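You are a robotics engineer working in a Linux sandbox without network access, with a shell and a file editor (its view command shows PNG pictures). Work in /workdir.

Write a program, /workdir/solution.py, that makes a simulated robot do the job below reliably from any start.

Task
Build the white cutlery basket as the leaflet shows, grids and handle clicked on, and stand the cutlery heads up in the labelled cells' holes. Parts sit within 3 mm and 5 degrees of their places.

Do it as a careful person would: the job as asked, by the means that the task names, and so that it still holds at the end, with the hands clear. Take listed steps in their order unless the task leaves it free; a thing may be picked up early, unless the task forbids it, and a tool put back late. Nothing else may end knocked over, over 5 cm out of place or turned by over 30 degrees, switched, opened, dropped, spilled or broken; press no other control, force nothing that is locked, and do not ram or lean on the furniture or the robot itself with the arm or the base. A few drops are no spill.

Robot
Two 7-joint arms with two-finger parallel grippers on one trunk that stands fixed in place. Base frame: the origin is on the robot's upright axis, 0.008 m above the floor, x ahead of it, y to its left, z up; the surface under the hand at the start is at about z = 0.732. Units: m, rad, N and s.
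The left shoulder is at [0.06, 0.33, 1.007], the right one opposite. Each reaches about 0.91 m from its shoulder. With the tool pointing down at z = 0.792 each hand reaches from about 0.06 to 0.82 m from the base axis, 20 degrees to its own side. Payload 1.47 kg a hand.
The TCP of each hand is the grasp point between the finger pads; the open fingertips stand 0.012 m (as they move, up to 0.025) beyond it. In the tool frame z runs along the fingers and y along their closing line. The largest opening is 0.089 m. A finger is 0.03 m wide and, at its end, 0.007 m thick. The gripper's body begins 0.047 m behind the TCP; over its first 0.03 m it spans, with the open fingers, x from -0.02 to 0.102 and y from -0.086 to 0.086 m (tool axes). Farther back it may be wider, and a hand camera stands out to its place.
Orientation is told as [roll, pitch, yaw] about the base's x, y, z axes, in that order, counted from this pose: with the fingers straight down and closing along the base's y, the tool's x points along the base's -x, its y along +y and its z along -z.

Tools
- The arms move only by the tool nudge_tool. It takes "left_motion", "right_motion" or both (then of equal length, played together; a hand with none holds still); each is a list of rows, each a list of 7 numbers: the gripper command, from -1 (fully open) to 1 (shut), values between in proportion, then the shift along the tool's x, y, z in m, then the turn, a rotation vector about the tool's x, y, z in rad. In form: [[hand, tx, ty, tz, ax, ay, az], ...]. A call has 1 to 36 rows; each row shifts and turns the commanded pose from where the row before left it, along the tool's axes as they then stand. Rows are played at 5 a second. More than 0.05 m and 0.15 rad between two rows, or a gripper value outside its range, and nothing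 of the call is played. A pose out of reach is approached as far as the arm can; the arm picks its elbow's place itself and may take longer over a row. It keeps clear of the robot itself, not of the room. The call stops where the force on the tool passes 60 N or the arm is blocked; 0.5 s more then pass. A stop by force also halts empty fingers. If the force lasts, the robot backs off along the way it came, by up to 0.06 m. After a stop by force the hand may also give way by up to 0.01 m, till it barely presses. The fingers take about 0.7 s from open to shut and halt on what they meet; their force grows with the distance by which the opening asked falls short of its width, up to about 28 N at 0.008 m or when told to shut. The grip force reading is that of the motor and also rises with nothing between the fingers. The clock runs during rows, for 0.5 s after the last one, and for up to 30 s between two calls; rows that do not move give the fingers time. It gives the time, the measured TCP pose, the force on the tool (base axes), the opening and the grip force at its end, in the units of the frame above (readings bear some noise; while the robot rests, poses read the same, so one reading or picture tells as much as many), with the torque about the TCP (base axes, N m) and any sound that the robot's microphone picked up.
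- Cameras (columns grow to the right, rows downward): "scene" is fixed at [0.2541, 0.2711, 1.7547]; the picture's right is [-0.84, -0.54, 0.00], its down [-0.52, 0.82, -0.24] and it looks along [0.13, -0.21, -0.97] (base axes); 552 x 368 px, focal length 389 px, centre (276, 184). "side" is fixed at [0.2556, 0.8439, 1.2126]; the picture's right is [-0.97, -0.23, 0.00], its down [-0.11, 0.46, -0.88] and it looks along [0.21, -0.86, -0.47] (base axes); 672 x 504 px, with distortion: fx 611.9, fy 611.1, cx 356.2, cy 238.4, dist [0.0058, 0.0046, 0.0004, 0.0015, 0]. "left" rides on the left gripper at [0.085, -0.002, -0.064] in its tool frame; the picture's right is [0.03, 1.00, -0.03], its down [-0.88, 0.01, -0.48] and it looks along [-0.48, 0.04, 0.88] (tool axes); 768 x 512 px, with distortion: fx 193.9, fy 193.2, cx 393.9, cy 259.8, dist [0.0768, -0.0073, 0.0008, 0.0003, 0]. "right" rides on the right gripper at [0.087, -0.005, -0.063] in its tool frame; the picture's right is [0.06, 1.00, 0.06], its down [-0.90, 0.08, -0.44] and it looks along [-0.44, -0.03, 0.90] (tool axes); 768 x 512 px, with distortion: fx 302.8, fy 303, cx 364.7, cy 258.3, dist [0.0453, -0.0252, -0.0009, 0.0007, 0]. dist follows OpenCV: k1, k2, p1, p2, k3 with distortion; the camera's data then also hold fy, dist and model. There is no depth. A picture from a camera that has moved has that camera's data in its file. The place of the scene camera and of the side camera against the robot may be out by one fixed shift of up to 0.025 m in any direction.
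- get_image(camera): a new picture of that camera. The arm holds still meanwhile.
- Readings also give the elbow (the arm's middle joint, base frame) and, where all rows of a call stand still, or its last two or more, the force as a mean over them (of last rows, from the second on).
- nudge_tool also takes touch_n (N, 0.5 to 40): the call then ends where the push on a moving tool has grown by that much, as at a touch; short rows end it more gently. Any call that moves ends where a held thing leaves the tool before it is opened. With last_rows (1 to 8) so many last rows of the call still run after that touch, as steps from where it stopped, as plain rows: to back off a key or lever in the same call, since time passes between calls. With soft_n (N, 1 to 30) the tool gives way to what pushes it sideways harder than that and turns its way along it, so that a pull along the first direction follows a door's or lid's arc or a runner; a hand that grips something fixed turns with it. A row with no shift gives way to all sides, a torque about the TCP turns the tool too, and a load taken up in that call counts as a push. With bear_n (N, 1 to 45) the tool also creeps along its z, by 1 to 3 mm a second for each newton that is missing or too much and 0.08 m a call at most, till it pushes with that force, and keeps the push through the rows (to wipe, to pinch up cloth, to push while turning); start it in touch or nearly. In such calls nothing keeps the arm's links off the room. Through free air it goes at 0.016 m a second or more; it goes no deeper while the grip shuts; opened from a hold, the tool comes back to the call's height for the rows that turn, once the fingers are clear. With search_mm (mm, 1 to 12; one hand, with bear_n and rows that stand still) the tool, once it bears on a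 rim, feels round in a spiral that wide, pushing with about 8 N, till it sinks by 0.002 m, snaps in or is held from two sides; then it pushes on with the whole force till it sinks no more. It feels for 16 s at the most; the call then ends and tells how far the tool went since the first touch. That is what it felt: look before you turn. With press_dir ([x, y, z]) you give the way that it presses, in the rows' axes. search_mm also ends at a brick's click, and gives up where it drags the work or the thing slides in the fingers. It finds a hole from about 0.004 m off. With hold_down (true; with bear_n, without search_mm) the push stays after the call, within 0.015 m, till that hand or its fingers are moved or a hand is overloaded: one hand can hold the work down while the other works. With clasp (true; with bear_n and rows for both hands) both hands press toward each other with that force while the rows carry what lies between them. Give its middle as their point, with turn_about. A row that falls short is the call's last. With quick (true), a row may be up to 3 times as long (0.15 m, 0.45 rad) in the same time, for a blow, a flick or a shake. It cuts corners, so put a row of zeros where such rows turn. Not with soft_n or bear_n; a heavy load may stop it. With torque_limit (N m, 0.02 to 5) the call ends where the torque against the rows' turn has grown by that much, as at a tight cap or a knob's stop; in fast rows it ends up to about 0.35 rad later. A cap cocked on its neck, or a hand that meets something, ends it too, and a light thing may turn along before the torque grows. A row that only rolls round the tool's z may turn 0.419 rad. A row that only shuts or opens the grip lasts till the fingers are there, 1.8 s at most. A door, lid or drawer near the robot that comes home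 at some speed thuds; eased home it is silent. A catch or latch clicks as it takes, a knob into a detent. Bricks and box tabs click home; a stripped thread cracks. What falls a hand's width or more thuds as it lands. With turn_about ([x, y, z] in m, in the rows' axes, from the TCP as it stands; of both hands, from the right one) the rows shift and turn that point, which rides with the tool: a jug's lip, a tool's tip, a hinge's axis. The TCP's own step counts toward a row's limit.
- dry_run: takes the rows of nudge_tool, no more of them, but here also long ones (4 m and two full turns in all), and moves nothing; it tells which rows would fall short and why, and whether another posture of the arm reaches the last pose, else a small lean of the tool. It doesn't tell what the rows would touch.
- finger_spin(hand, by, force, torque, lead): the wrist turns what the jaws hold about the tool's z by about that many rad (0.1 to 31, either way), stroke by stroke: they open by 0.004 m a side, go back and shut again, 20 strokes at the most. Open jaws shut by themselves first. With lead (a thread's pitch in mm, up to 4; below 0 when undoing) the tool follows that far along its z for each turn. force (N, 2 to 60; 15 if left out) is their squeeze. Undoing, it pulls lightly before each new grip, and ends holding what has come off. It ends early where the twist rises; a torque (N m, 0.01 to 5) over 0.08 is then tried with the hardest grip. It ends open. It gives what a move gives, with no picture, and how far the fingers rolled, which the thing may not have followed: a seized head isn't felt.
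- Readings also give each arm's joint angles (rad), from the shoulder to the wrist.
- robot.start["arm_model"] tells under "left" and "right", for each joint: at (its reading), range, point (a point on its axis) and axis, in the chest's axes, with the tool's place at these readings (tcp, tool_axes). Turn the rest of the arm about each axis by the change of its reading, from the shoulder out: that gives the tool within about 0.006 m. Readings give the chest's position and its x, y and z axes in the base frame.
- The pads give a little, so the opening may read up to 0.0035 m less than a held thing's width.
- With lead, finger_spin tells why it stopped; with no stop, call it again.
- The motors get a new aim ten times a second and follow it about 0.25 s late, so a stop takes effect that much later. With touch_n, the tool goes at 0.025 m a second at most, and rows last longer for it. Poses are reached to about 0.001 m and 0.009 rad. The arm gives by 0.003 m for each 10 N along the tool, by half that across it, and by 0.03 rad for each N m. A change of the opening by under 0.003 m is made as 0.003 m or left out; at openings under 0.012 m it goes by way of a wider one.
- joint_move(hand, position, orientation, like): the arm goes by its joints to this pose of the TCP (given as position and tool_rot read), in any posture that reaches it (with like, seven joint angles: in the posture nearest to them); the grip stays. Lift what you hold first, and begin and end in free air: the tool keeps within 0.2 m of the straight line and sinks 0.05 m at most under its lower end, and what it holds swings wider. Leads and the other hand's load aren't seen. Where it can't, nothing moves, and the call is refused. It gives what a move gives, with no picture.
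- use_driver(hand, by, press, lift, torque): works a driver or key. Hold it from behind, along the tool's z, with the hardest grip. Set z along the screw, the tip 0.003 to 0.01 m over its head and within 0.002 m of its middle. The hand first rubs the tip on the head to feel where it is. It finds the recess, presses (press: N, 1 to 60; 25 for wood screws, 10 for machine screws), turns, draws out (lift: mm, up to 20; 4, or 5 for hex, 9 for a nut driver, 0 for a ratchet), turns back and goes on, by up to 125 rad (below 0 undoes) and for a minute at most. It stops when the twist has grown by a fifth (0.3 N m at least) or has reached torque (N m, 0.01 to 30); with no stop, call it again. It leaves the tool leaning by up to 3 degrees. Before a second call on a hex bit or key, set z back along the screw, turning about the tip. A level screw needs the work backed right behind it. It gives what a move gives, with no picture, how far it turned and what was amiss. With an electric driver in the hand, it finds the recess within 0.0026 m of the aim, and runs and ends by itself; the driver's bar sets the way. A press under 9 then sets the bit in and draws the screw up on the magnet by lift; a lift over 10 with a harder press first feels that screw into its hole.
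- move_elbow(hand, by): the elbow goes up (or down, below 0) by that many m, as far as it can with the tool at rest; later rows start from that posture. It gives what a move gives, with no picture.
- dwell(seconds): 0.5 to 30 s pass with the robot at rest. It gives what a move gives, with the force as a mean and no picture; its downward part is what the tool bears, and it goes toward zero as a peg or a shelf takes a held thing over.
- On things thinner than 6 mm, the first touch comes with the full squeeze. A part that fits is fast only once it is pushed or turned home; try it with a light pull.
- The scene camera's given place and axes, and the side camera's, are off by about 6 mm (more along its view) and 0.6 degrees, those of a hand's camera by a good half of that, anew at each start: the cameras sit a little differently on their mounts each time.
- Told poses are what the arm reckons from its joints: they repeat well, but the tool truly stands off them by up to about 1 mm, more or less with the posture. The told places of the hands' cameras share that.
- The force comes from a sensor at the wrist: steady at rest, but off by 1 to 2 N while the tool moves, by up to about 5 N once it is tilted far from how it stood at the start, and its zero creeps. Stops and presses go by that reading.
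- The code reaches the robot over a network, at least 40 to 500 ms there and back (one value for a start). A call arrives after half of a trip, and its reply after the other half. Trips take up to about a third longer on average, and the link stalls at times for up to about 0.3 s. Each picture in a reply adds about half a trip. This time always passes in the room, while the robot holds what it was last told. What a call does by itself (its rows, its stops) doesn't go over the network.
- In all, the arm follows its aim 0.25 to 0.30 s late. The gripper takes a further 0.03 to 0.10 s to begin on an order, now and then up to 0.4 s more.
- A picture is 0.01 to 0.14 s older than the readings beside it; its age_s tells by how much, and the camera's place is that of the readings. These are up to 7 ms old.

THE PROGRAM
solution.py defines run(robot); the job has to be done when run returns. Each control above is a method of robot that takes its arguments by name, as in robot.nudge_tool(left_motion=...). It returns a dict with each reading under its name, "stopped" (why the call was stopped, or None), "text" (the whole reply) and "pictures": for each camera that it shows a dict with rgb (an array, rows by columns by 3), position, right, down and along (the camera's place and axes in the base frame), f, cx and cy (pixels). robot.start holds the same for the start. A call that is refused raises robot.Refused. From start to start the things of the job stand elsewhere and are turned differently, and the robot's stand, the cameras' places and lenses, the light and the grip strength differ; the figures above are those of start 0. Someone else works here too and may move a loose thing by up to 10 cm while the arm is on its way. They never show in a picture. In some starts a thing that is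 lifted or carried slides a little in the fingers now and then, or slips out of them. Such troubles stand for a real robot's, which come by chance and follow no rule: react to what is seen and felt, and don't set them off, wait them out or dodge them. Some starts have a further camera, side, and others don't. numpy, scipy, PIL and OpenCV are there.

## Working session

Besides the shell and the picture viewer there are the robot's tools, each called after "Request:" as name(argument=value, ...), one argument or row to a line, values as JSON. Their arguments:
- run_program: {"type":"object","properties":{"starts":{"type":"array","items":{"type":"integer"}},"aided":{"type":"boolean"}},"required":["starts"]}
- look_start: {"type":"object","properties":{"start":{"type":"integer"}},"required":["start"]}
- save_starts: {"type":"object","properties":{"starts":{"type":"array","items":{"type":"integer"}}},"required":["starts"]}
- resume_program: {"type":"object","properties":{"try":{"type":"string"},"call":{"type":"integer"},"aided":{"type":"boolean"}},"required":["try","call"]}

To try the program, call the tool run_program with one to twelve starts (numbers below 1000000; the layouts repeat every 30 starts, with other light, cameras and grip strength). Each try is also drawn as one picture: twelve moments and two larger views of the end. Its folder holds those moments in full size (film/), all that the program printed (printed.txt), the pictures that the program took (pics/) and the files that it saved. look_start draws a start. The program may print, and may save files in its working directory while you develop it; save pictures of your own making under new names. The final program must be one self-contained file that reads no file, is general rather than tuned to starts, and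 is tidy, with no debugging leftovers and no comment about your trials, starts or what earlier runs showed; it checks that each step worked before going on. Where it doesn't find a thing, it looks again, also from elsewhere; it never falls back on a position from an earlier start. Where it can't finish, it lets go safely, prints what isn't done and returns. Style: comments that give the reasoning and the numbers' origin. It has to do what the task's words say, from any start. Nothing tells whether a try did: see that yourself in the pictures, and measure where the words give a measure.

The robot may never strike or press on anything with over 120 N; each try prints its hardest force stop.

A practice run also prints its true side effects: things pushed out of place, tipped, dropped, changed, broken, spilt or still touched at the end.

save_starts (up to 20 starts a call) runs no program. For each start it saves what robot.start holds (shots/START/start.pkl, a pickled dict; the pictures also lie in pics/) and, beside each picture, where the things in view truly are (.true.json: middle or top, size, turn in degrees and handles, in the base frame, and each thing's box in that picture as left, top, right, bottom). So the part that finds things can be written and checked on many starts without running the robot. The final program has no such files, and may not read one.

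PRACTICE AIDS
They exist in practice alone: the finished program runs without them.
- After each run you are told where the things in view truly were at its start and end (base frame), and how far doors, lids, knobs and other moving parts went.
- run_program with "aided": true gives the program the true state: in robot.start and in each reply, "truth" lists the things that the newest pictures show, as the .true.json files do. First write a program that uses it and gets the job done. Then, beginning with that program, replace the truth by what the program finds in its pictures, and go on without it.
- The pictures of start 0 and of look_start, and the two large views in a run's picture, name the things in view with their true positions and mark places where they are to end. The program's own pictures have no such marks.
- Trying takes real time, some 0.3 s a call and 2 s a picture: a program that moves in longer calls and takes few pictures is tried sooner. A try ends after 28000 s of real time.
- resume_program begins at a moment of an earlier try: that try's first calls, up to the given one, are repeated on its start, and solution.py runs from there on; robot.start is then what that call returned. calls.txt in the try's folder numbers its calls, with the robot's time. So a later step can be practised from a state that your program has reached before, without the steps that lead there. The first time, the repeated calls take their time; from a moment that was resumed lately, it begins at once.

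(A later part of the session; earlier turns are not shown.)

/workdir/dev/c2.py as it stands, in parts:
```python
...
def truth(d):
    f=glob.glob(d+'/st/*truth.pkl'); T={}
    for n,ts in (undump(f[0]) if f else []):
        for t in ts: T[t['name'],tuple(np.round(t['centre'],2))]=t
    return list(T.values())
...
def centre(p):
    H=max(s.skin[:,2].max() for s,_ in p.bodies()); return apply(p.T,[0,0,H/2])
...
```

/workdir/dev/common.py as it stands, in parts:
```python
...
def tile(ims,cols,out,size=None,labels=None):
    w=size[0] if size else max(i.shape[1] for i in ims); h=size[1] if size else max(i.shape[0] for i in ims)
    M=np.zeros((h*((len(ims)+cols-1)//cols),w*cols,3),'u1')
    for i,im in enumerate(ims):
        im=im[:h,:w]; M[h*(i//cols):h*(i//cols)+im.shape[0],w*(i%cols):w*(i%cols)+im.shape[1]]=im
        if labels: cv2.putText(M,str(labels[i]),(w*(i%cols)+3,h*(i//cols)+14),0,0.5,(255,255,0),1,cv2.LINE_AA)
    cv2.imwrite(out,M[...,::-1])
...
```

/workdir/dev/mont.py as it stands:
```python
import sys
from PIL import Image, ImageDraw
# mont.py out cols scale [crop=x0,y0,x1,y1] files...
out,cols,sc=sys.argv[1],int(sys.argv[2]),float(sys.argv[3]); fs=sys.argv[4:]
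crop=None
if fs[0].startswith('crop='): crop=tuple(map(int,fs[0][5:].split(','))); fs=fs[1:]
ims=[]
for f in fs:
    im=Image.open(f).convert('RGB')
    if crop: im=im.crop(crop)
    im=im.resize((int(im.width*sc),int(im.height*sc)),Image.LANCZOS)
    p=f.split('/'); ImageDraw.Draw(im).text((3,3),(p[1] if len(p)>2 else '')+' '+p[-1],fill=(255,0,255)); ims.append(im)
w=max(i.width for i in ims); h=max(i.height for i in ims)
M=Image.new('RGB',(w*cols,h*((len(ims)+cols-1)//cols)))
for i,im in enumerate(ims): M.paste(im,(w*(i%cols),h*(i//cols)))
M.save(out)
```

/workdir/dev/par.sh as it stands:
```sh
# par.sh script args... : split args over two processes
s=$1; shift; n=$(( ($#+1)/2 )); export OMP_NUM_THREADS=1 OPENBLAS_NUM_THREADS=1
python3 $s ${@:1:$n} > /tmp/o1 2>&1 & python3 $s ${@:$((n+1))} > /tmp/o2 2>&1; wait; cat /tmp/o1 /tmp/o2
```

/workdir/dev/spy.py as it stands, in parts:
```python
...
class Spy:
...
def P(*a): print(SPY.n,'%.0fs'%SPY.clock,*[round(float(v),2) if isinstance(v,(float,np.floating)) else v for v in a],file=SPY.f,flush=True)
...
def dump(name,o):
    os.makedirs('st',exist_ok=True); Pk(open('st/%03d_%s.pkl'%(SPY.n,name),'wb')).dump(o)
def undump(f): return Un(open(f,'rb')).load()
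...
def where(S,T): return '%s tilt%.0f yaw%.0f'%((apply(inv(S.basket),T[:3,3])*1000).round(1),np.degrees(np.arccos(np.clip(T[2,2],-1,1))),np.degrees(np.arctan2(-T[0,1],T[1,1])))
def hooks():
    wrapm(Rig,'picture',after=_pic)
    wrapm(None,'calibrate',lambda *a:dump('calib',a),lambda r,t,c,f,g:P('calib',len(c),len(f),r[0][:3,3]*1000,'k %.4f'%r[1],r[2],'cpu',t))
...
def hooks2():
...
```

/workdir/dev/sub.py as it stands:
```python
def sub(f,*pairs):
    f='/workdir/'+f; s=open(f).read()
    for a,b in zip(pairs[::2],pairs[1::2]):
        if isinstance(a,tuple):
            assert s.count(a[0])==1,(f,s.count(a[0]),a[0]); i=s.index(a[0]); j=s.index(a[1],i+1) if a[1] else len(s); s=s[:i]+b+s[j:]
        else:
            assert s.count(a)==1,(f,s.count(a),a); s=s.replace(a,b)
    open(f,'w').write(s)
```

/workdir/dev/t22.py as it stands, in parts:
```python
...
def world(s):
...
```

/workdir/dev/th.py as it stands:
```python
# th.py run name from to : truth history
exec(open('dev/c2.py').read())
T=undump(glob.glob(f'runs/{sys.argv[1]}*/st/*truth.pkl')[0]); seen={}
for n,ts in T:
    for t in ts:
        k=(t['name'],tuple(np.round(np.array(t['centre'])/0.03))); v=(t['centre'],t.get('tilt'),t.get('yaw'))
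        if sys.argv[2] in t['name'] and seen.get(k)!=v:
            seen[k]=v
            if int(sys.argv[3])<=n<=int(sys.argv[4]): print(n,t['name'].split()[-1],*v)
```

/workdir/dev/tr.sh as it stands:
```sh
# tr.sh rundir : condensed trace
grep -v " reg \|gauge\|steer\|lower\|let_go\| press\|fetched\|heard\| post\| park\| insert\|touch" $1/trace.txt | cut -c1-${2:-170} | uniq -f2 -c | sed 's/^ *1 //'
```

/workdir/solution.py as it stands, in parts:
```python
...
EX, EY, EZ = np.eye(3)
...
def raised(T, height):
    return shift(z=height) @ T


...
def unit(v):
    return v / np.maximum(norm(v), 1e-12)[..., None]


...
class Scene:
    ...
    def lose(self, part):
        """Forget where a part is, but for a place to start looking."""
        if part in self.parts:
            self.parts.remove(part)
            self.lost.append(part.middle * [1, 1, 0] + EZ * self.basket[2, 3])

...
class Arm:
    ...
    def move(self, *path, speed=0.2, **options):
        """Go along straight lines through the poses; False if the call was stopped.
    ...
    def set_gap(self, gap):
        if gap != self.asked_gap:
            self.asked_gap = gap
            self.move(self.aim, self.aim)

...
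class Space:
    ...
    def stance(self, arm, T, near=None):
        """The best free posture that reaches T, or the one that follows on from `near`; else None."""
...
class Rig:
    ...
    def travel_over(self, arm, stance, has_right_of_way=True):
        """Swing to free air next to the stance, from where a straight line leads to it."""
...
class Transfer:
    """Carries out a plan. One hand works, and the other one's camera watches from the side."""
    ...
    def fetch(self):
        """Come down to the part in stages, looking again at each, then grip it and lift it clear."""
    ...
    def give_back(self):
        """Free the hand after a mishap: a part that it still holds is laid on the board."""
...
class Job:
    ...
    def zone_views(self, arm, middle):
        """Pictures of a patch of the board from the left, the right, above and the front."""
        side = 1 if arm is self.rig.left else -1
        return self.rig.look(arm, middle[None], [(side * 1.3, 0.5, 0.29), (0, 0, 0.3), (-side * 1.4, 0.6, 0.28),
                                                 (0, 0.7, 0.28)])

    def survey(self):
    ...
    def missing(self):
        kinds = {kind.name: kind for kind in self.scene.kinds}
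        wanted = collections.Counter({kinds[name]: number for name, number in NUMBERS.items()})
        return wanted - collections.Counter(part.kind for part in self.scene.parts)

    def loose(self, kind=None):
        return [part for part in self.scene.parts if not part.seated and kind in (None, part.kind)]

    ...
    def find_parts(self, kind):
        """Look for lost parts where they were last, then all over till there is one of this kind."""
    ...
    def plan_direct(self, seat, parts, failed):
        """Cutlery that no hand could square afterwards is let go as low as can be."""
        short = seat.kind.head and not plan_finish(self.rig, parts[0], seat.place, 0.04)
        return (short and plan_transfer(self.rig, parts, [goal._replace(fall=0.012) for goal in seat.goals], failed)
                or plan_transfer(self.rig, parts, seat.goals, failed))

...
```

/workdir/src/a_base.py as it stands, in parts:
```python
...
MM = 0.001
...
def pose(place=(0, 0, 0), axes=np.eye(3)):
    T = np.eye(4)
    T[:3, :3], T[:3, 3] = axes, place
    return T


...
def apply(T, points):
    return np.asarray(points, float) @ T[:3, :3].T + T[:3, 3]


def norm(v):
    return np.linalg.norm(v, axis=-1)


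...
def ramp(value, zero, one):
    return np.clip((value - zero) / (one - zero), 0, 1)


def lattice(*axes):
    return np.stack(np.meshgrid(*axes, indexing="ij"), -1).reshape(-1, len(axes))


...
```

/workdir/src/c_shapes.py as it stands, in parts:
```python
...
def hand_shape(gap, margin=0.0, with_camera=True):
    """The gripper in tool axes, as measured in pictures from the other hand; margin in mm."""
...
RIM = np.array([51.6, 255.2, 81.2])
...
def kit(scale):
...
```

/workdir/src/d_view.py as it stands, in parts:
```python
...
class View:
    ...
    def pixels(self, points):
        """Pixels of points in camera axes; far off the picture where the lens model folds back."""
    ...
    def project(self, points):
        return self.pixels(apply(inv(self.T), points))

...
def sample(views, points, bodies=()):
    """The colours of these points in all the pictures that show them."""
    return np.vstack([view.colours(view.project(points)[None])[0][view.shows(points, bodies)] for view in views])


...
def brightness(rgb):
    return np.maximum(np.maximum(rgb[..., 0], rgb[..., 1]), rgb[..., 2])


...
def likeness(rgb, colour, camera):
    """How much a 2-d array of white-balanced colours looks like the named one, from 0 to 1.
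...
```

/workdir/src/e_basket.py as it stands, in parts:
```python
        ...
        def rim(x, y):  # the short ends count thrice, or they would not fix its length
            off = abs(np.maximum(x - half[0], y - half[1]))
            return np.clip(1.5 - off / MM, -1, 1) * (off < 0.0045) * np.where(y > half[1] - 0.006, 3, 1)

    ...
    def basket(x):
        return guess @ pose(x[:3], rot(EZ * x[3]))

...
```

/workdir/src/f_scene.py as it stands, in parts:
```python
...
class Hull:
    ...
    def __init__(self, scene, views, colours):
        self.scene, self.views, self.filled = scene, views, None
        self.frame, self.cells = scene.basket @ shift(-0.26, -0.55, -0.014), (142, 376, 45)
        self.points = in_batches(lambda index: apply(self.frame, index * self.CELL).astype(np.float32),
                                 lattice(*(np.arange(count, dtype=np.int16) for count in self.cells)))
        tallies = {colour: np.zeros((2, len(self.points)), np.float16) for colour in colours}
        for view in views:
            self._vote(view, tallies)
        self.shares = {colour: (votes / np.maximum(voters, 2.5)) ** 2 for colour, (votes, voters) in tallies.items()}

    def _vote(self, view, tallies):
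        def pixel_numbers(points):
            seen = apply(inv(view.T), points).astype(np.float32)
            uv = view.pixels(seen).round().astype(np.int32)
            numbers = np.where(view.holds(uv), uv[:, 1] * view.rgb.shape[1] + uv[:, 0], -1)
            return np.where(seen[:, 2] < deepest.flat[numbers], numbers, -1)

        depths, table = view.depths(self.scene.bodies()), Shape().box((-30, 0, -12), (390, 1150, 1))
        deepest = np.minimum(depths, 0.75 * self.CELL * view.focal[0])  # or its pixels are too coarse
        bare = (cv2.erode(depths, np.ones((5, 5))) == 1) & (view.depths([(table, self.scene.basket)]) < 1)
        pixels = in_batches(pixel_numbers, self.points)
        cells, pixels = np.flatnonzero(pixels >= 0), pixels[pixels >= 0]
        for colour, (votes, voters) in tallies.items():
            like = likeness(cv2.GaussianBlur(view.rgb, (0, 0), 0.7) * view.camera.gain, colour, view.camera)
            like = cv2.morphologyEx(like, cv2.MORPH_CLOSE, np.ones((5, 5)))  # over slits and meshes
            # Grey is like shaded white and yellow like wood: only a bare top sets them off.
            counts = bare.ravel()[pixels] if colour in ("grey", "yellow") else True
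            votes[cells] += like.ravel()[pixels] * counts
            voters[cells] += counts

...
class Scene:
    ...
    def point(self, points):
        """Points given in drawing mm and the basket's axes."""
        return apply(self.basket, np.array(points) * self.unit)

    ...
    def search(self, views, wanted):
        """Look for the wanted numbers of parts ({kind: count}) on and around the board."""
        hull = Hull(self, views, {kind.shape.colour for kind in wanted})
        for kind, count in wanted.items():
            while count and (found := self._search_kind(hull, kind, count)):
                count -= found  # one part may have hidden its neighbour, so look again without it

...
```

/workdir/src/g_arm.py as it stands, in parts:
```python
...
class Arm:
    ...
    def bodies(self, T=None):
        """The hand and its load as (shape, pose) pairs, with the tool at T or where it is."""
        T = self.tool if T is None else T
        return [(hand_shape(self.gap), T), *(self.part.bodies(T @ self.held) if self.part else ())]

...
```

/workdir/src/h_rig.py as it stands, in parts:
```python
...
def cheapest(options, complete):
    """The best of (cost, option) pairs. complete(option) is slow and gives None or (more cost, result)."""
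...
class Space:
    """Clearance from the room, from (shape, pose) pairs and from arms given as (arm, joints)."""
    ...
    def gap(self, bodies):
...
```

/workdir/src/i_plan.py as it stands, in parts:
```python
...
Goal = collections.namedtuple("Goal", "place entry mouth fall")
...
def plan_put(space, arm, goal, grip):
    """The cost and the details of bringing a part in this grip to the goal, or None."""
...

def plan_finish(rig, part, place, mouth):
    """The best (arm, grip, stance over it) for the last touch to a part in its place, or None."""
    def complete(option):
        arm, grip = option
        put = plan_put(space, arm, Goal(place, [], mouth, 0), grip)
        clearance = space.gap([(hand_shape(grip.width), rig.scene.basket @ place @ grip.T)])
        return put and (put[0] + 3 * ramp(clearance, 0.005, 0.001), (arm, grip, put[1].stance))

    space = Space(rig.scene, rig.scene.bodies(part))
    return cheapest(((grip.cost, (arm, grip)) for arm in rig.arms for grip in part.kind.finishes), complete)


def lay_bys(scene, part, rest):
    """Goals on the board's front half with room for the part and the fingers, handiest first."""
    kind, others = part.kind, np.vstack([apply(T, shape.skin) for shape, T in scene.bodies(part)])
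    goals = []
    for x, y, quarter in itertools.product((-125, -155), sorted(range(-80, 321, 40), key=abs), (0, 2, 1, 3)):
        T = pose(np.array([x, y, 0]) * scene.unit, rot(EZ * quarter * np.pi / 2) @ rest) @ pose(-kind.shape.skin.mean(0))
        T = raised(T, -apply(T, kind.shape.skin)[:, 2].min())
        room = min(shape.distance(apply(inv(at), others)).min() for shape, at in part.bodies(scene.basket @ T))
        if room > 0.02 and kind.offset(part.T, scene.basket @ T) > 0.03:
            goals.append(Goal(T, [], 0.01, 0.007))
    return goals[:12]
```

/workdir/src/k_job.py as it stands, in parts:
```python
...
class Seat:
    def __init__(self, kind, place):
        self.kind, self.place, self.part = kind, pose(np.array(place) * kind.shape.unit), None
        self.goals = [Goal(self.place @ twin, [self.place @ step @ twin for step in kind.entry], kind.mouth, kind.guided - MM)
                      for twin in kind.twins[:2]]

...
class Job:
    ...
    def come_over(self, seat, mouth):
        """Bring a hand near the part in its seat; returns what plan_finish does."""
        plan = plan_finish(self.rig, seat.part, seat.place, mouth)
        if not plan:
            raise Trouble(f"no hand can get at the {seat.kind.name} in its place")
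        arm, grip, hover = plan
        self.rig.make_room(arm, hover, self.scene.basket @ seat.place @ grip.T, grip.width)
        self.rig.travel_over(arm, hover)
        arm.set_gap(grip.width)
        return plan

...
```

```bash
cd /workdir && awk '$1>=60 && $1<=135' runs/035_start9/trace.txt | grep -v " reg " | cut -c1-190; python3 dev/th.py 035_start9 'grey divider' 90 140 | tail -8; bash dev/tr.sh runs/035_start44 150 | awk '/PLAN spoon/{exit} /PLAN fork/{f=1} f';  python3 dev/th.py 035_start44 'blue fork' 300 700 | tail -12
```

```text
63 89s calib 8 10 [736.65  74.96 754.4 ] k 1.0353 0.98 cpu 9.07
63 89s search 18 {'grid': 3, 'handle': 1, 'fork': 2, 'spoon': 2, 'teaspoon': 2, 'divider': 2} -> 12 cpu 12.93
63 89s PLAN divider left cost 0.21 at [-39.6 180.9   0. ] tilt0 yaw11 open 10.14 to [ 0.  43.8  3.8] tilt0 yaw11 h 0.0 cpu 1.61
67 123s  post True [ -99. -152.  256.] cpu 0.27
75 134s fetched gap 3.9/4.1 g 69:67 [ 0.  -0.3  0. ]; g 69:68 [-0.  0.  0.]; t 85:52 ; t 95:205 ; t 91:138 ; g 88:54 ; g 69:66 [ 0.1 -0.2  0. ];
81 145s gauge [ 0.9   0.37 91.78] r[ 0.3 -0.4  0.5] F[ 0.3 -0.2  0. ] gap3.9 slid [-0.1  0.5  2.3] [-0.2 -0.3 -0.4] 87:57/87:55 1 cpu 0.17
82 147s  steer [-0.02 -0.12 84.75] r[0.1 0.  0. ] F[ 0.1 -0.2  0.1] gap3.9 
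83 150s  lower [ 0.02 -0.44 59.25] r[0.1 0.  0. ] F[ 0.1 -0.2  0.1] gap3.9 True
84 154s  lower [ 0.22 -0.48  0.25] r[0.1 0.  0. ] F[-1.   0.3  3.6] gap3.9 True
87 160s  let_go [ 0.22 -0.48  0.25] r[0.1 0.  0. ] F[ 0.2  0.  -0.1] gap14.0 
87 160s  insert [ 0.22 -0.48  0.25] r[0.1 0.  0. ] F[ 0.2  0.  -0.1] gap14.0 False
87 160s  finish left 0.42 0 cpu 0.08
94 175s push_home divider True
94 175s PLAN divider left cost 0.42 at [-50.4 203.2   0. ] tilt0 yaw-154 open 32.14 to [  0.  -43.8   3.8] tilt0 yaw-169 h 0.0 cpu 0.17
99 183s  post True [ 97. 151. 256.] cpu 0.24
107 196s fetched gap 3.9/4.1 g 74:45 [ 0.2  0.  -0. ]; t  ; t 96:209 ; t 87:171 ; t 96:121 ; g 79:48 [ 0.3  0.  -0. ]; t  ; t 97:230 ; t 89:189 ; t 95:112 ; g 72:69 [ 0.1  0.  -0. ];
111 205s !! nudge_tool {'stopped': 'stopped in row 18 (left hand): the held thing left the tool; the commanded pose is now the measured one'}
111 205s TROUBLE the divider left the left hand teal 95:112; grey 78:43/79:48/72:69;
125 223s search 4 {'divider': 1} -> 11 cpu 2.63
132 236s !! posture differs [ 0.68 -0.02 -1.11  2.33  1.03  0.83 -1.08] [0.38, -0.01, -0.815, 2.328, 1.042, 0.836, -1.086]
107 divider [0.648, 0.264, 0.819] 0 -64.0
108 divider [0.608, 0.263, 0.909] 0 -64.0
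109 divider [0.664, 0.07, 0.909] 0 -79.0
110 divider [0.664, 0.071, 0.909] 0 -79.0
111 divider [0.753, 0.049, 0.858] 71 -78.0
309 590s PLAN fork right cost 0.2 at [-141.8 -167.5   17.3] tilt90 yaw-170 open 27.14 to [  0.  104.6   3.7] tilt0 yaw-170 h 39.0 cpu 3.78
336 650s locate fork [ 0.1 -0.2 -1. ] [ 0.1  0.6 -3.4] 75:62/77:72 ('true', 0, -14) cpu 1.76
336 650s  finish left 0.21 43.77 cpu 0.06
349 681s square True [2.7]
351 681s locate fork [ 0.4  0.5 -0.8] [-0.   0.6 -0.4] 89:62/84:71 ('true', 0, 0) cpu 1.77
351 681s  finish left 0.21 43.77 cpu 0.12
351 681s PLAN fork right cost 0.0 at [-144.4 -275.4   16.9] tilt90 yaw-170 open 27.14 to [ 0.  63.6  3.7] tilt0 yaw-170 h 39.0 cpu 2.32
382 753s locate fork [ 0.1  1.7 -1. ] [-0.1  0.2  6.7] 74:62/77:71 ('true', 0, 4) cpu 1.87
382 753s  finish left 0.21 43.77 cpu 0.11
392 777s square True [2.7]
394 777s locate fork [-0.3  1.7 -0.8] [-0.1  0.9 -0.8] 88:59/84:72 ('true', 0, 0) cpu 1.95
394 777s  finish left 0.52 43.77 cpu 1.02
387 fork [0.673, 0.028, 0.857] 0 -80.0
435 fork [0.667, 0.067, 0.857] 0 -80.0
436 fork [0.666, 0.067, 0.857] 0 -80.0
445 fork [0.667, 0.067, 0.857] 0 -80.0
446 fork [0.666, 0.067, 0.857] 0 -80.0
475 fork [0.667, 0.067, 0.857] 0 -80.0
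476 fork [0.667, 0.067, 0.857] 0 -85.0
476 fork [0.672, 0.027, 0.857] 0 -85.0
478 fork [0.668, 0.067, 0.857] 1 -85.0
478 fork [0.674, 0.028, 0.857] 1 -85.0
479 fork [0.667, 0.067, 0.857] 0 -84.0
479 fork [0.672, 0.027, 0.857] 0 -85.0
```

```bash
cd /workdir && awk '$1>=455 && $1<=486' runs/035_start44/trace.txt | grep -v " reg " | cut -c1-190; sed -n '470,482p' runs/035_start44/calls.txt | tr '\n' ';'; python3 dev/th.py 035_start44 'red spoon' 465 482 | tail -12; ls runs/035_start9/im | sed -n '28,34p'; python3 dev/mont.py v/a.png 2 0.8 $(ls runs/035_start9/im/1{1,2}*.png | head -4)
```

```text
459 932s square False [11.1]
461 932s locate spoon [-0.5 -0.1 -0.8] [0.  0.4 8.7] 91:73 ('true', 0, 9) cpu 1.87
461 932s  finish left 0.52 43.77 cpu 0.94
469 955s square False [11.1]
471 955s locate spoon [-0.4  0.  -0.4] [0.1 0.1 8.7] 87:73 ('true', 0, 9) cpu 1.87
471 955s  finish left 0.52 43.77 cpu 0.91
482 984s square True [5.1]
484 984s locate spoon [-0.7  0.  -0.1] [-0.1 -0.4  1.3] 89:74 ('true', 0, 1) cpu 1.67
484 984s  finish left 1.0 31.84 cpu 1.48
484 984s PLAN spoon right cost 0.0 at [-143.3 -203.1   17. ] tilt90 yaw-170 open 27.14 to [  0.  -20.5   3.7] tilt0 yaw-170 h 39.0 cpu 2.06
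470 955.3 s get_image;471 955.7 s get_image;472 962.7 s joint_move;473 963.9 s dwell;474 966.1 s nudge_tool;475 969.4 s nudge_tool;476 971.4 s nudge_tool;477 972.8 s nudge_tool;478 974.7 s nudge_tool;479 977.1 s nudge_tool;480 979.2 s nudge_tool;481 982.4 s joint_move;482 983.6 s dwell;476 spoon [0.68, -0.017, 0.855] 0 -80.0
478 spoon [0.683, -0.015, 0.855] 3 -82.0
479 spoon [0.68, -0.016, 0.855] 0 -79.0
118_left.png
121_left.png
125_left.png
128_left.png
131_left.png
134_left.png
138_left.png
```

View /workdir/v/a.png

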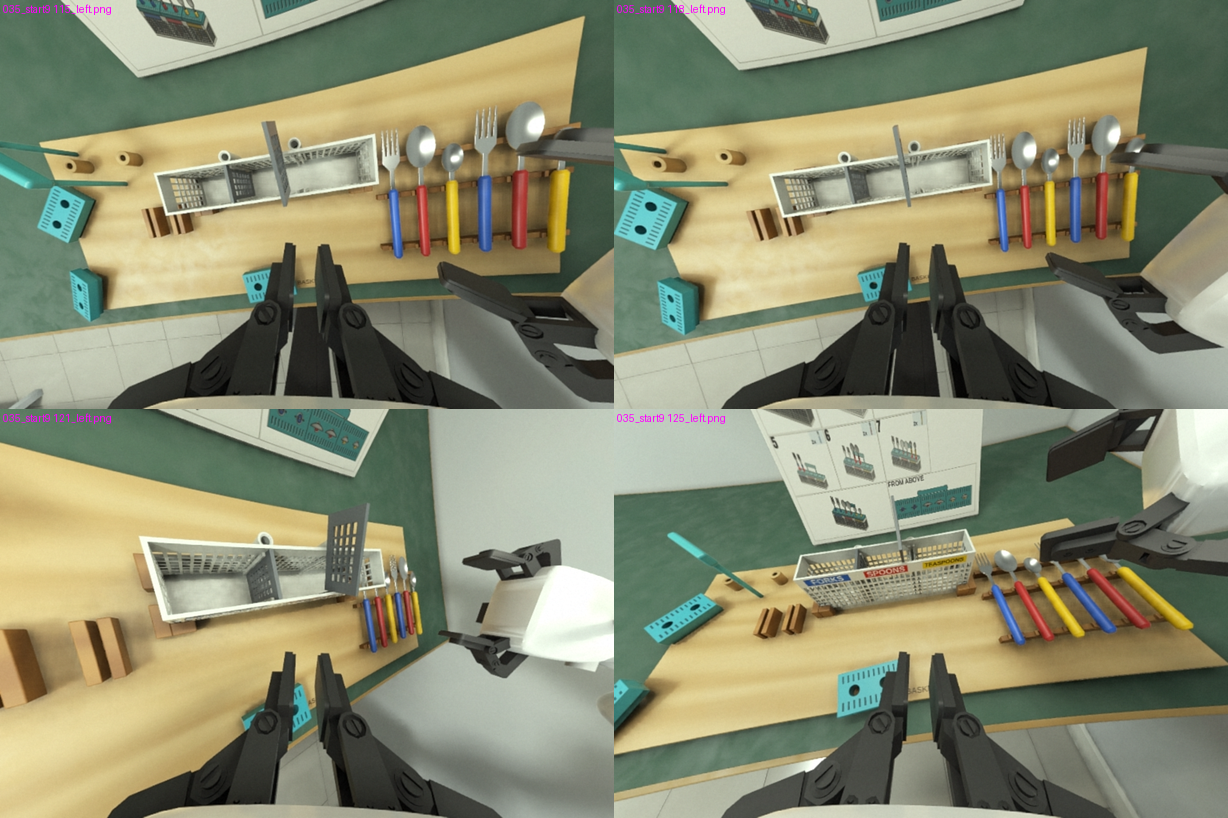

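```bash
cd /workdir && cat > /tmp/t.py <<'EOF'
exec(open('dev/c2.py').read())
for n,ts in undump(glob.glob('runs/035_start44/st/*truth.pkl')[0]):
    if 453<=n<=457 or 473<=n<=480: print(n,*['%s%s/%s/%.0f'%(t['name'].split()[-1][:2],t['centre'][:2],t.get('tilt'),t['yaw']) for t in ts if t['centre'][2]>0.85 and t['centre'][2]<0.87])
S,V,seat=undump('runs/035_start44/st/471_reg.pkl')
j=undump(sorted(glob.glob('runs/035_start44/st/*job.pkl'))[-4]); j.scene=j.rig.scene=S
arm,g,h=plan_finish(j.rig,seat.part,seat.place,0.04); print(arm.name,g.T,h.joints,seat.place[:3,3])
T=S.basket@seat.place@g.T
for p in S.parts:
    if p.seated and p.kind.name in('fork','handle','spoon'): print(p.kind.name,[round(1000*Space(S,p.bodies()).gap([(hand_shape(w),T)]),1) for w in (g.width,0.02,0.005)])
EOF
python3 /tmp/t.py; awk '$1>=394 && $1<=456' runs/035_start44/trace.txt | grep -v " reg " | cut -c1-150 | tail -7
```

```text
453 fo[0.666, 0.067]/0/-80 fo[0.673, 0.028]/0/-80 sp[0.681, -0.016]/0/-71 ha[0.716, -0.031]/0/-80
454 fo[0.666, 0.067]/0/-80 fo[0.673, 0.028]/0/-80 sp[0.681, -0.016]/0/-71 ha[0.716, -0.031]/0/-80
455 fo[0.666, 0.067]/0/-80 fo[0.673, 0.028]/0/-80 sp[0.681, -0.016]/0/-71 ha[0.716, -0.031]/0/-80
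456 fo[0.666, 0.067]/0/-80 fo[0.673, 0.028]/0/-80 sp[0.681, -0.016]/0/-71 ha[0.716, -0.031]/0/-80
457 fo[0.666, 0.067]/0/-80 fo[0.673, 0.028]/0/-80 sp[0.681, -0.016]/0/-71 ha[0.716, -0.031]/0/-80
473 fo[0.666, 0.067]/0/-80 fo[0.673, 0.028]/0/-80 sp[0.681, -0.016]/0/-71 ha[0.716, -0.031]/0/-80
474 fo[0.666, 0.067]/0/-80 fo[0.673, 0.028]/0/-80 sp[0.681, -0.016]/0/-71 ha[0.716, -0.031]/0/-80
475 fo[0.667, 0.067]/0/-80 fo[0.673, 0.028]/0/-80 sp[0.681, -0.016]/0/-71 ha[0.716, -0.031]/0/-80
476 fo[0.667, 0.067]/0/-85 fo[0.672, 0.027]/0/-85 sp[0.68, -0.017]/0/-80 ha[0.716, -0.031]/0/-80
477 fo[0.667, 0.067]/0/-85 fo[0.672, 0.027]/0/-85 sp[0.68, -0.017]/0/-80 ha[0.716, -0.031]/0/-80
478 fo[0.668, 0.067]/1/-85 fo[0.674, 0.028]/1/-85 sp[0.683, -0.015]/3/-82 ha[0.717, -0.031]/1/-80
479 fo[0.667, 0.067]/0/-84 fo[0.672, 0.027]/0/-85 sp[0.68, -0.016]/0/-79 ha[0.715, -0.031]/0/-80
480 fo[0.667, 0.067]/0/-84 fo[0.672, 0.027]/0/-85 sp[0.68, -0.016]/0/-79 ha[0.715, -0.031]/0/-80
left [[ 0.    1.    0.    0.  ]
 [ 0.87  0.   -0.5   0.01]
 [-0.5   0.   -0.87  0.17]
 [ 0.    0.    0.    1.  ]] [0.36 0.63 0.03 1.24 0.49 1.04 1.92] [0.   0.02 0.  ]
handle [np.float64(2.0), np.float64(9.2), np.float64(16.7)]
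fork [np.float64(2.0), np.float64(2.0), np.float64(-1.5)]
fork [np.float64(4.9), np.float64(4.9), np.float64(4.9)]
426 852s  park right
439 885s square False [11.1]
441 885s locate spoon [-0.5  0.   0.1] [ 0.  -0.5  9.5] 88:73 ('true', 0, 9) cpu 1.96
441 885s  finish left 0.52 43.77 cpu 0.96
449 908s square False [11.1]
451 908s locate spoon [-0.6 -0.  -0. ] [-0.  -0.3  9.5] 90:73 ('true', 0, 9) cpu 1.72
451 908s  finish left 0.52 43.77 cpu 0.9
```

```bash
cd /workdir && cat > /tmp/e.py <<'EOF'
from sub import sub
sub('src/i_plan.py',
("def plan_finish","def lay_bys"),
'''def plan_finish(rig, part, place, mouth, failed=()):
    """The best (arm, grip, stance over it) for the last touch to a part in its place, or None."""
    def cost(grip):
        # A finger that brushes a neighbouring head turns it, and those stand up to 2 mm off their places.
        clearance = space.gap([(hand_shape(gap), rig.scene.basket @ place @ grip.T) for gap in {0, grip.width}])
        return grip.cost + 6 * ramp(clearance, 0.006, 0.001) + sum(grip is other for other in failed)

    def complete(option):
        arm, grip = option
        put = plan_put(space, arm, Goal(place, [], mouth, 0), grip)
        return put and (put[0], (arm, grip, put[1].stance))

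    space = Space(rig.scene, rig.scene.bodies(part))
    grips = [(cost(grip), grip) for grip in part.kind.finishes]
    return cheapest(((price, (arm, grip)) for price, grip in grips for arm in rig.arms), complete)


''')
sub('src/k_job.py',
"        self.kind, self.place, self.part = kind, pose(np.array(place) * kind.shape.unit), None\n","        self.kind, self.place = kind, pose(np.array(place) * kind.shape.unit)\n        self.part, self.finishes_tried = None, []\n",
"seat.part, seat.place, mouth)","seat.part, seat.place, mouth, seat.finishes_tried)",
"        arm, grip, hover = plan\n","        arm, grip, hover = plan\n        seat.finishes_tried.append(grip)\n")
EOF
PYTHONPATH=dev python3 /tmp/e.py
cat > dev/t57.py <<'EOF'
# finishing plans with clearances
W=1; exec(open('dev/t22.py').read())
for s in map(int,sys.argv[1:]):
    rig,S,seats=world(s); out=[]; t0=time.time()
    for k,p in seats:
        seat=Seat(k,p); part=next(q for q in S.parts if q.kind is k and not q.seated); part.T,part.seated=S.basket@seat.place,True
        if not k.head: continue
        r=plan_finish(rig,part,seat.place,0.04)
        if not r: out.append('none'); continue
        a,g,h=r; sp=Space(S,S.bodies(part))
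        out.append('%s%+.0f/%.0f/c%.1f/%.1f[%.0f,%.0f]'%(a.name[0],np.degrees(np.arcsin(g.T[1,2])),g.width*1000,g.cost,h.cost,*[1000*sp.gap([(hand_shape(w),part.T@g.T)]) for w in (0,g.width)]))
    print(s,'%.2f'%S.basket[0,3],*out,'%.0fs'%(time.time()-t0))
EOF
bash dev/par.sh dev/t57.py 14 6 17 1 20 9 5 4 13 25
```

```text
14 0.68 l-12/44/c0.2/0.0[45,41] l-12/44/c0.2/0.5[9,12] l-24/44/c1.1/0.2[6,10] r+24/44/c1.1/0.9[7,10] r+12/44/c0.5/0.7[16,6] r+12/44/c0.2/0.7[13,24] 4s
6 0.55 l+0/45/c0.0/0.0[47,43] l+0/45/c0.0/0.0[16,9] l+0/45/c0.0/0.0[18,7] l+0/45/c0.0/0.0[9,7] l+12/45/c0.5/0.0[17,7] l+0/45/c0.0/0.0[15,25] 4s
17 0.45 r+0/43/c0.0/0.0[45,41] r+0/43/c0.0/0.0[15,9] l+0/43/c0.0/0.0[17,7] l+0/43/c0.0/0.0[9,7] l+0/43/c0.3/0.0[6,6] l+0/43/c0.0/0.0[14,24] 4s
1 0.69 l-12/43/c0.2/0.0[44,40] l-12/43/c0.2/0.3[8,11] r+36/43/c1.3/0.8[14,8] r+36/43/c1.3/0.6[6,8] r+24/31/c1.2/0.6[15,6] r+24/43/c0.4/0.5[11,23] 5s
20 0.66 l+0/45/c0.0/0.0[48,44] l+0/45/c0.0/0.2[16,10] l-12/33/c0.7/0.0[11,6] r+24/45/c1.1/0.6[8,11] r+12/45/c0.5/0.4[17,7] r+12/45/c0.2/0.2[14,25] 5s
9 0.74 l-12/45/c0.2/0.4[48,44] l-24/45/c0.7/0.2[7,7] l-24/45/c1.1/0.7[7,11] l-30/45/c1.5/1.0[4,10] none none 6s
5 0.69 l-12/45/c0.2/0.7[47,43] l-12/45/c0.2/0.9[10,12] l-24/45/c1.1/0.7[7,11] r+24/45/c1.1/0.3[7,11] r+12/45/c0.5/0.2[17,7] r+12/45/c0.2/0.0[14,25] 4s
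4 0.70 l+0/44/c0.0/0.3[46,42] l-12/44/c0.2/0.0[9,12] l-12/44/c0.9/0.8[12,13] l-24/44/c1.4/0.5[6,11] r+58/44/c1.3/1.3[18,8] r+58/44/c1.0/1.5[14,25] 5s
13 0.66 l-12/43/c0.2/0.5[45,41] r+12/43/c0.2/0.6[14,6] r+0/43/c0.3/0.8[20,7] r+0/43/c0.0/0.3[9,7] r+0/43/c0.3/0.0[6,6] r+0/43/c0.0/0.0[14,24] 4s
25 0.71 l-36/45/c0.6/0.8[49,46] r+48/45/c0.8/0.6[14,9] r+36/45/c1.3/0.8[16,9] r+30/45/c1.2/0.6[7,10] r+24/45/c0.7/0.1[17,6] r+12/45/c0.2/0.4[14,25] 5s
```

```bash
cd /workdir && cat > /tmp/t.py <<'EOF'
exec(open('dev/c2.py').read())
S,V,w=undump('runs/035_start9/st/125_search.pkl')
band = S.point(lattice((-22.5, 22.5), range(-115, 116, 5), (74, 77)))
white=brightness(np.median(sample(V,band,S.bodies()),axis=0)); c=V[0].camera; print(white,c.wood,c.table)
ims=[]
for v in V:
    rgb=cv2.GaussianBlur(v.rgb,(0,0),0.7)*c.gain; L=likeness(rgb,'grey',c); D=L*ramp(brightness(rgb)/white,0.85,0.7)
    u=v.project(S.point([0,-30,80])[None])[0].astype(int); sl=np.s_[max(0,u[1]-100):u[1]+100,u[0]-150:u[0]+150]
    ims.append(np.vstack([rgb[sl],np.dstack([L,D,D])[sl]*255]).clip(0,255).astype('u1'))
tile(ims,4,'v/a.png',(300,400))
for f in sorted(glob.glob('runs/03[235]*/st/0*_search.pkl'))[::2]:
    S,V,w=undump(f); j=undump(f.replace('search','job')) if os.path.exists(f.replace('search','job')) else None
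    if not j: continue
    band = S.point(lattice((-22.5, 22.5), range(-115, 116, 5), (74, 77))); o=[]
    for h in('left','right'):
        own=[v for v in V if v.hand==h]; white=brightness(np.median(sample(own,band,S.bodies()),axis=0))
        pts=np.vstack([apply(p.T,lattice(range(-18,19,4),(-2.5,2.5),(68,71))*S.unit) for p in j.scene.parts if p.kind.name=='divider'])
        o+=[h[0],round(white/brightness(own[0].camera.wood),2),np.percentile(brightness(sample(own,pts,j.scene.bodies())),[10,50,90])/white]
    print(f[5:17],*o)
EOF
python3 /tmp/t.py
```

```text
159.26404 [192.41 168.72 130.5 ] [ 88.35 114.39 106.24]
032_start10/ l 1.0 [0.41 0.53 0.73] r 0.99 [0.38 0.44 0.49]
032_start15/ l 0.8 [0.43 0.55 0.76] r 0.78 [0.39 0.45 0.5 ]
032_start19/ l 0.9 [0.32 0.42 0.75] r 0.9 [0.29 0.35 0.4 ]
032_start4/s l 0.79 [0.44 0.67 0.96] r 0.81 [0.41 0.49 0.57]
033_start14/ l 0.89 [0.41 0.52 0.78] r 0.87 [0.38 0.44 0.5 ]
033_start22/ l 0.82 [0.34 0.46 0.74] r 0.84 [0.31 0.36 0.44]
033_start26/ l 0.83 [0.45 0.55 0.86] r 0.83 [0.42 0.48 0.56]
035_start1/s l 0.75 [0.43 0.55 0.72] r 0.73 [0.39 0.46 0.52]
035_start28/ l 0.88 [0.37 0.44 0.65] r 0.84 [0.37 0.42 0.5 ]
035_start44/ l 0.93 [0.46 0.55 0.75] r 0.92 [0.43 0.5  0.57]
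035_start9/s l 0.86 [0.36 0.5  0.7 ] r 0.91 [0.29 0.41 0.46]
```

View /workdir/v/a.png

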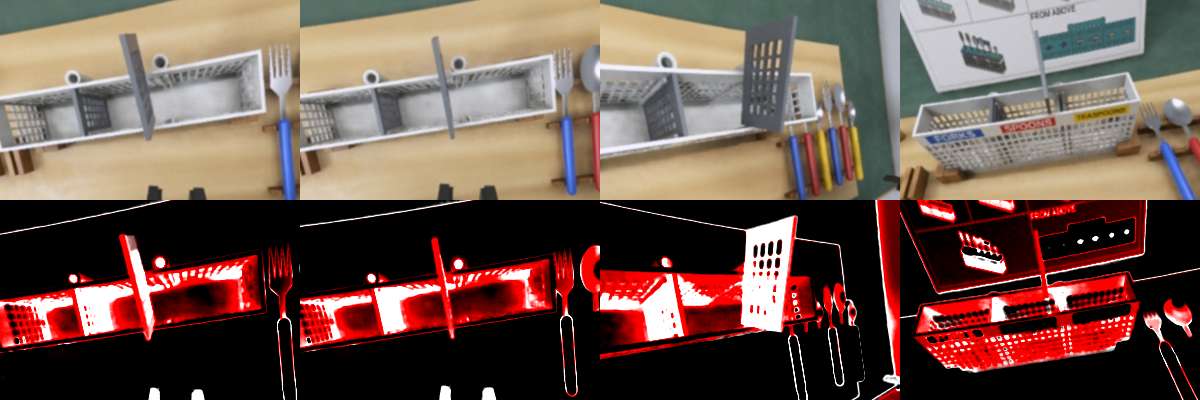

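```bash
cd /workdir && cat > /tmp/e.py <<'EOF'
from sub import sub
sub('src/f_scene.py',
"(142, 376, 45)","(142, 376, 50)",
("        cells, pixels = np.flatnonzero","            like = likeness(cv2"),
'''        cells, pixels = np.flatnonzero(pixels >= 0), pixels[pixels >= 0]
        # Grey is like shaded white and yellow like wood: only a bare top sets them off, or being over the rim.
        set_off = bare.ravel()[pixels] | (self.points[cells, 2] > self.scene.point(RIM)[2] + self.CELL)
        for colour, (votes, voters) in tallies.items():
''',
("            # Grey is like shaded white and yellow like wood: only a bare top sets them off.\n","            votes[cells] +="),
'''            counts = set_off if colour in ("grey", "yellow") else True
''')
EOF
PYTHONPATH=dev python3 /tmp/e.py
cat > dev/t58.py <<'EOF'
# redo searches: run:call or pkl path; compare with the truth
exec(open('dev/c2.py').read())
if os.environ.get('X'): exec(open(os.environ['X']).read())
LOGS=[]; _sh=Scene.sharpen
def sh(S,k,T,*a):
    r=_sh(S,k,T,*a); LOGS.append((k,T,*r)); return r
Scene.sharpen=sh
for f in sys.argv[1:]:
    if ':' in f: f='runs/%s/st/%03d_search.pkl'%(f.split(':')[0],int(f.split(':')[1]))
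    d=f.split('/st/')[0]; n=int(f.split('/')[-1][:3]); S,V,w=undump(f); old=list(S.parts); LOGS.clear(); t0=time.time()
    for a,b in zip(S.kinds,kit(S.unit/MM)): a.__dict__=b.__dict__
    tr=glob.glob(d+'/st/*truth.pkl'); ts=[t for m,x in (undump(tr[0]) if tr else []) if V[0].n-3<=m<=n or not old and m<=n for t in x]
    S.search(V,w); out=[]
    for p in S.parts:
        if p in old: continue
        e=min((norm(np.array(t['centre'])-centre(p)) for t in ts if t['name'].split()[-1]==p.kind.name),default=9)
        q=min((l for l in LOGS if l[0] is p.kind),key=lambda l:norm((l[2]-p.T)[:3,3]))[3]
        if e>0.0025 or old or p.kind.name=='divider': out.append('%s q%.2f e%.1f'%(p.kind.name[:3],q,e*1000))
    print(f[5:-11],'%d/%d'%(len(S.parts)-len(old),sum(w.values())),*out,'tries',len(LOGS),'%.0fs'%(time.time()-t0),flush=True)
    if os.environ.get('V'):
        for k,A,B,q in LOGS[:int(os.environ['V'])]: print('   ',where(S,A@pose(k.middle)),'->',where(S,B@pose(k.middle)),'%.2f'%q)
EOF
V=8 python3 dev/t58.py 035_start9:125
```

```text
035_start9/st/125 1/1 div q0.76 e60.5 tries 4 3s
    [ 21.1 -27.8 123.3] tilt3 yaw12 -> [ 21.3 -28.5 123.2] tilt3 yaw11 0.32
    [  3.9 -27.6 106.7] tilt85 yaw13 -> [  9.1 -28.3 109.1] tilt93 yaw12 0.53
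    [  0.4 -28.1 128.6] tilt1 yaw-168 -> [ -2.2 -29.9 126.4] tilt5 yaw-168 0.33
    [ 0.1 77.5 89.2] tilt92 yaw-125 -> [-0.  85.5 84.7] tilt91 yaw-116 0.76
```

```bash
cd /workdir && cat > dev/e20.py <<'EOF'
def run(robot):
    global SPY
    SPY=Spy(robot); hooks(); hooks2(); j=Job(SPY); j.survey(); S=j.scene; rnd=np.random.default_rng(int(S.basket[0,3]*1e4))
    try:
        for seat in j.seats[:2]:
            for _ in range(2):
                try:
                    j.find_parts(seat.kind) if not j.loose(seat.kind) else 0
                    t=Transfer(j.rig,j.plan_direct(seat,j.loose(seat.kind),[])); t.fetch(); j.rig.travel_over(t.arm,t.put.stance)
                    d=rnd.uniform(0,0.04); a=t.arm; T=pose(d*unit(np.array([-1,rnd.uniform(0,0.6),0.2])))@t.put.stance.T
                    a.move(T,speed=0.1); a.part=None; a.set_gap(0.014); P('DROP',d*1000); a.move(raised(T,0.03)); break
                except Trouble as e: print(e); t.give_back(); S.lose(t.part)
            m=t.part.middle*[1,1,0]+EZ*S.basket[2,3]; S.lose(t.part); S.lost.clear()
            V=[v for a in j.rig.arms for v in j.zone_views(a,m)]; dump('search',(S,V,j.missing()))
    finally: dump('truth',SPY.truths); P('end')
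EOF
cat src/*.py dev/spy.py dev/e20.py > solution.py
```

```text
(no output)
```

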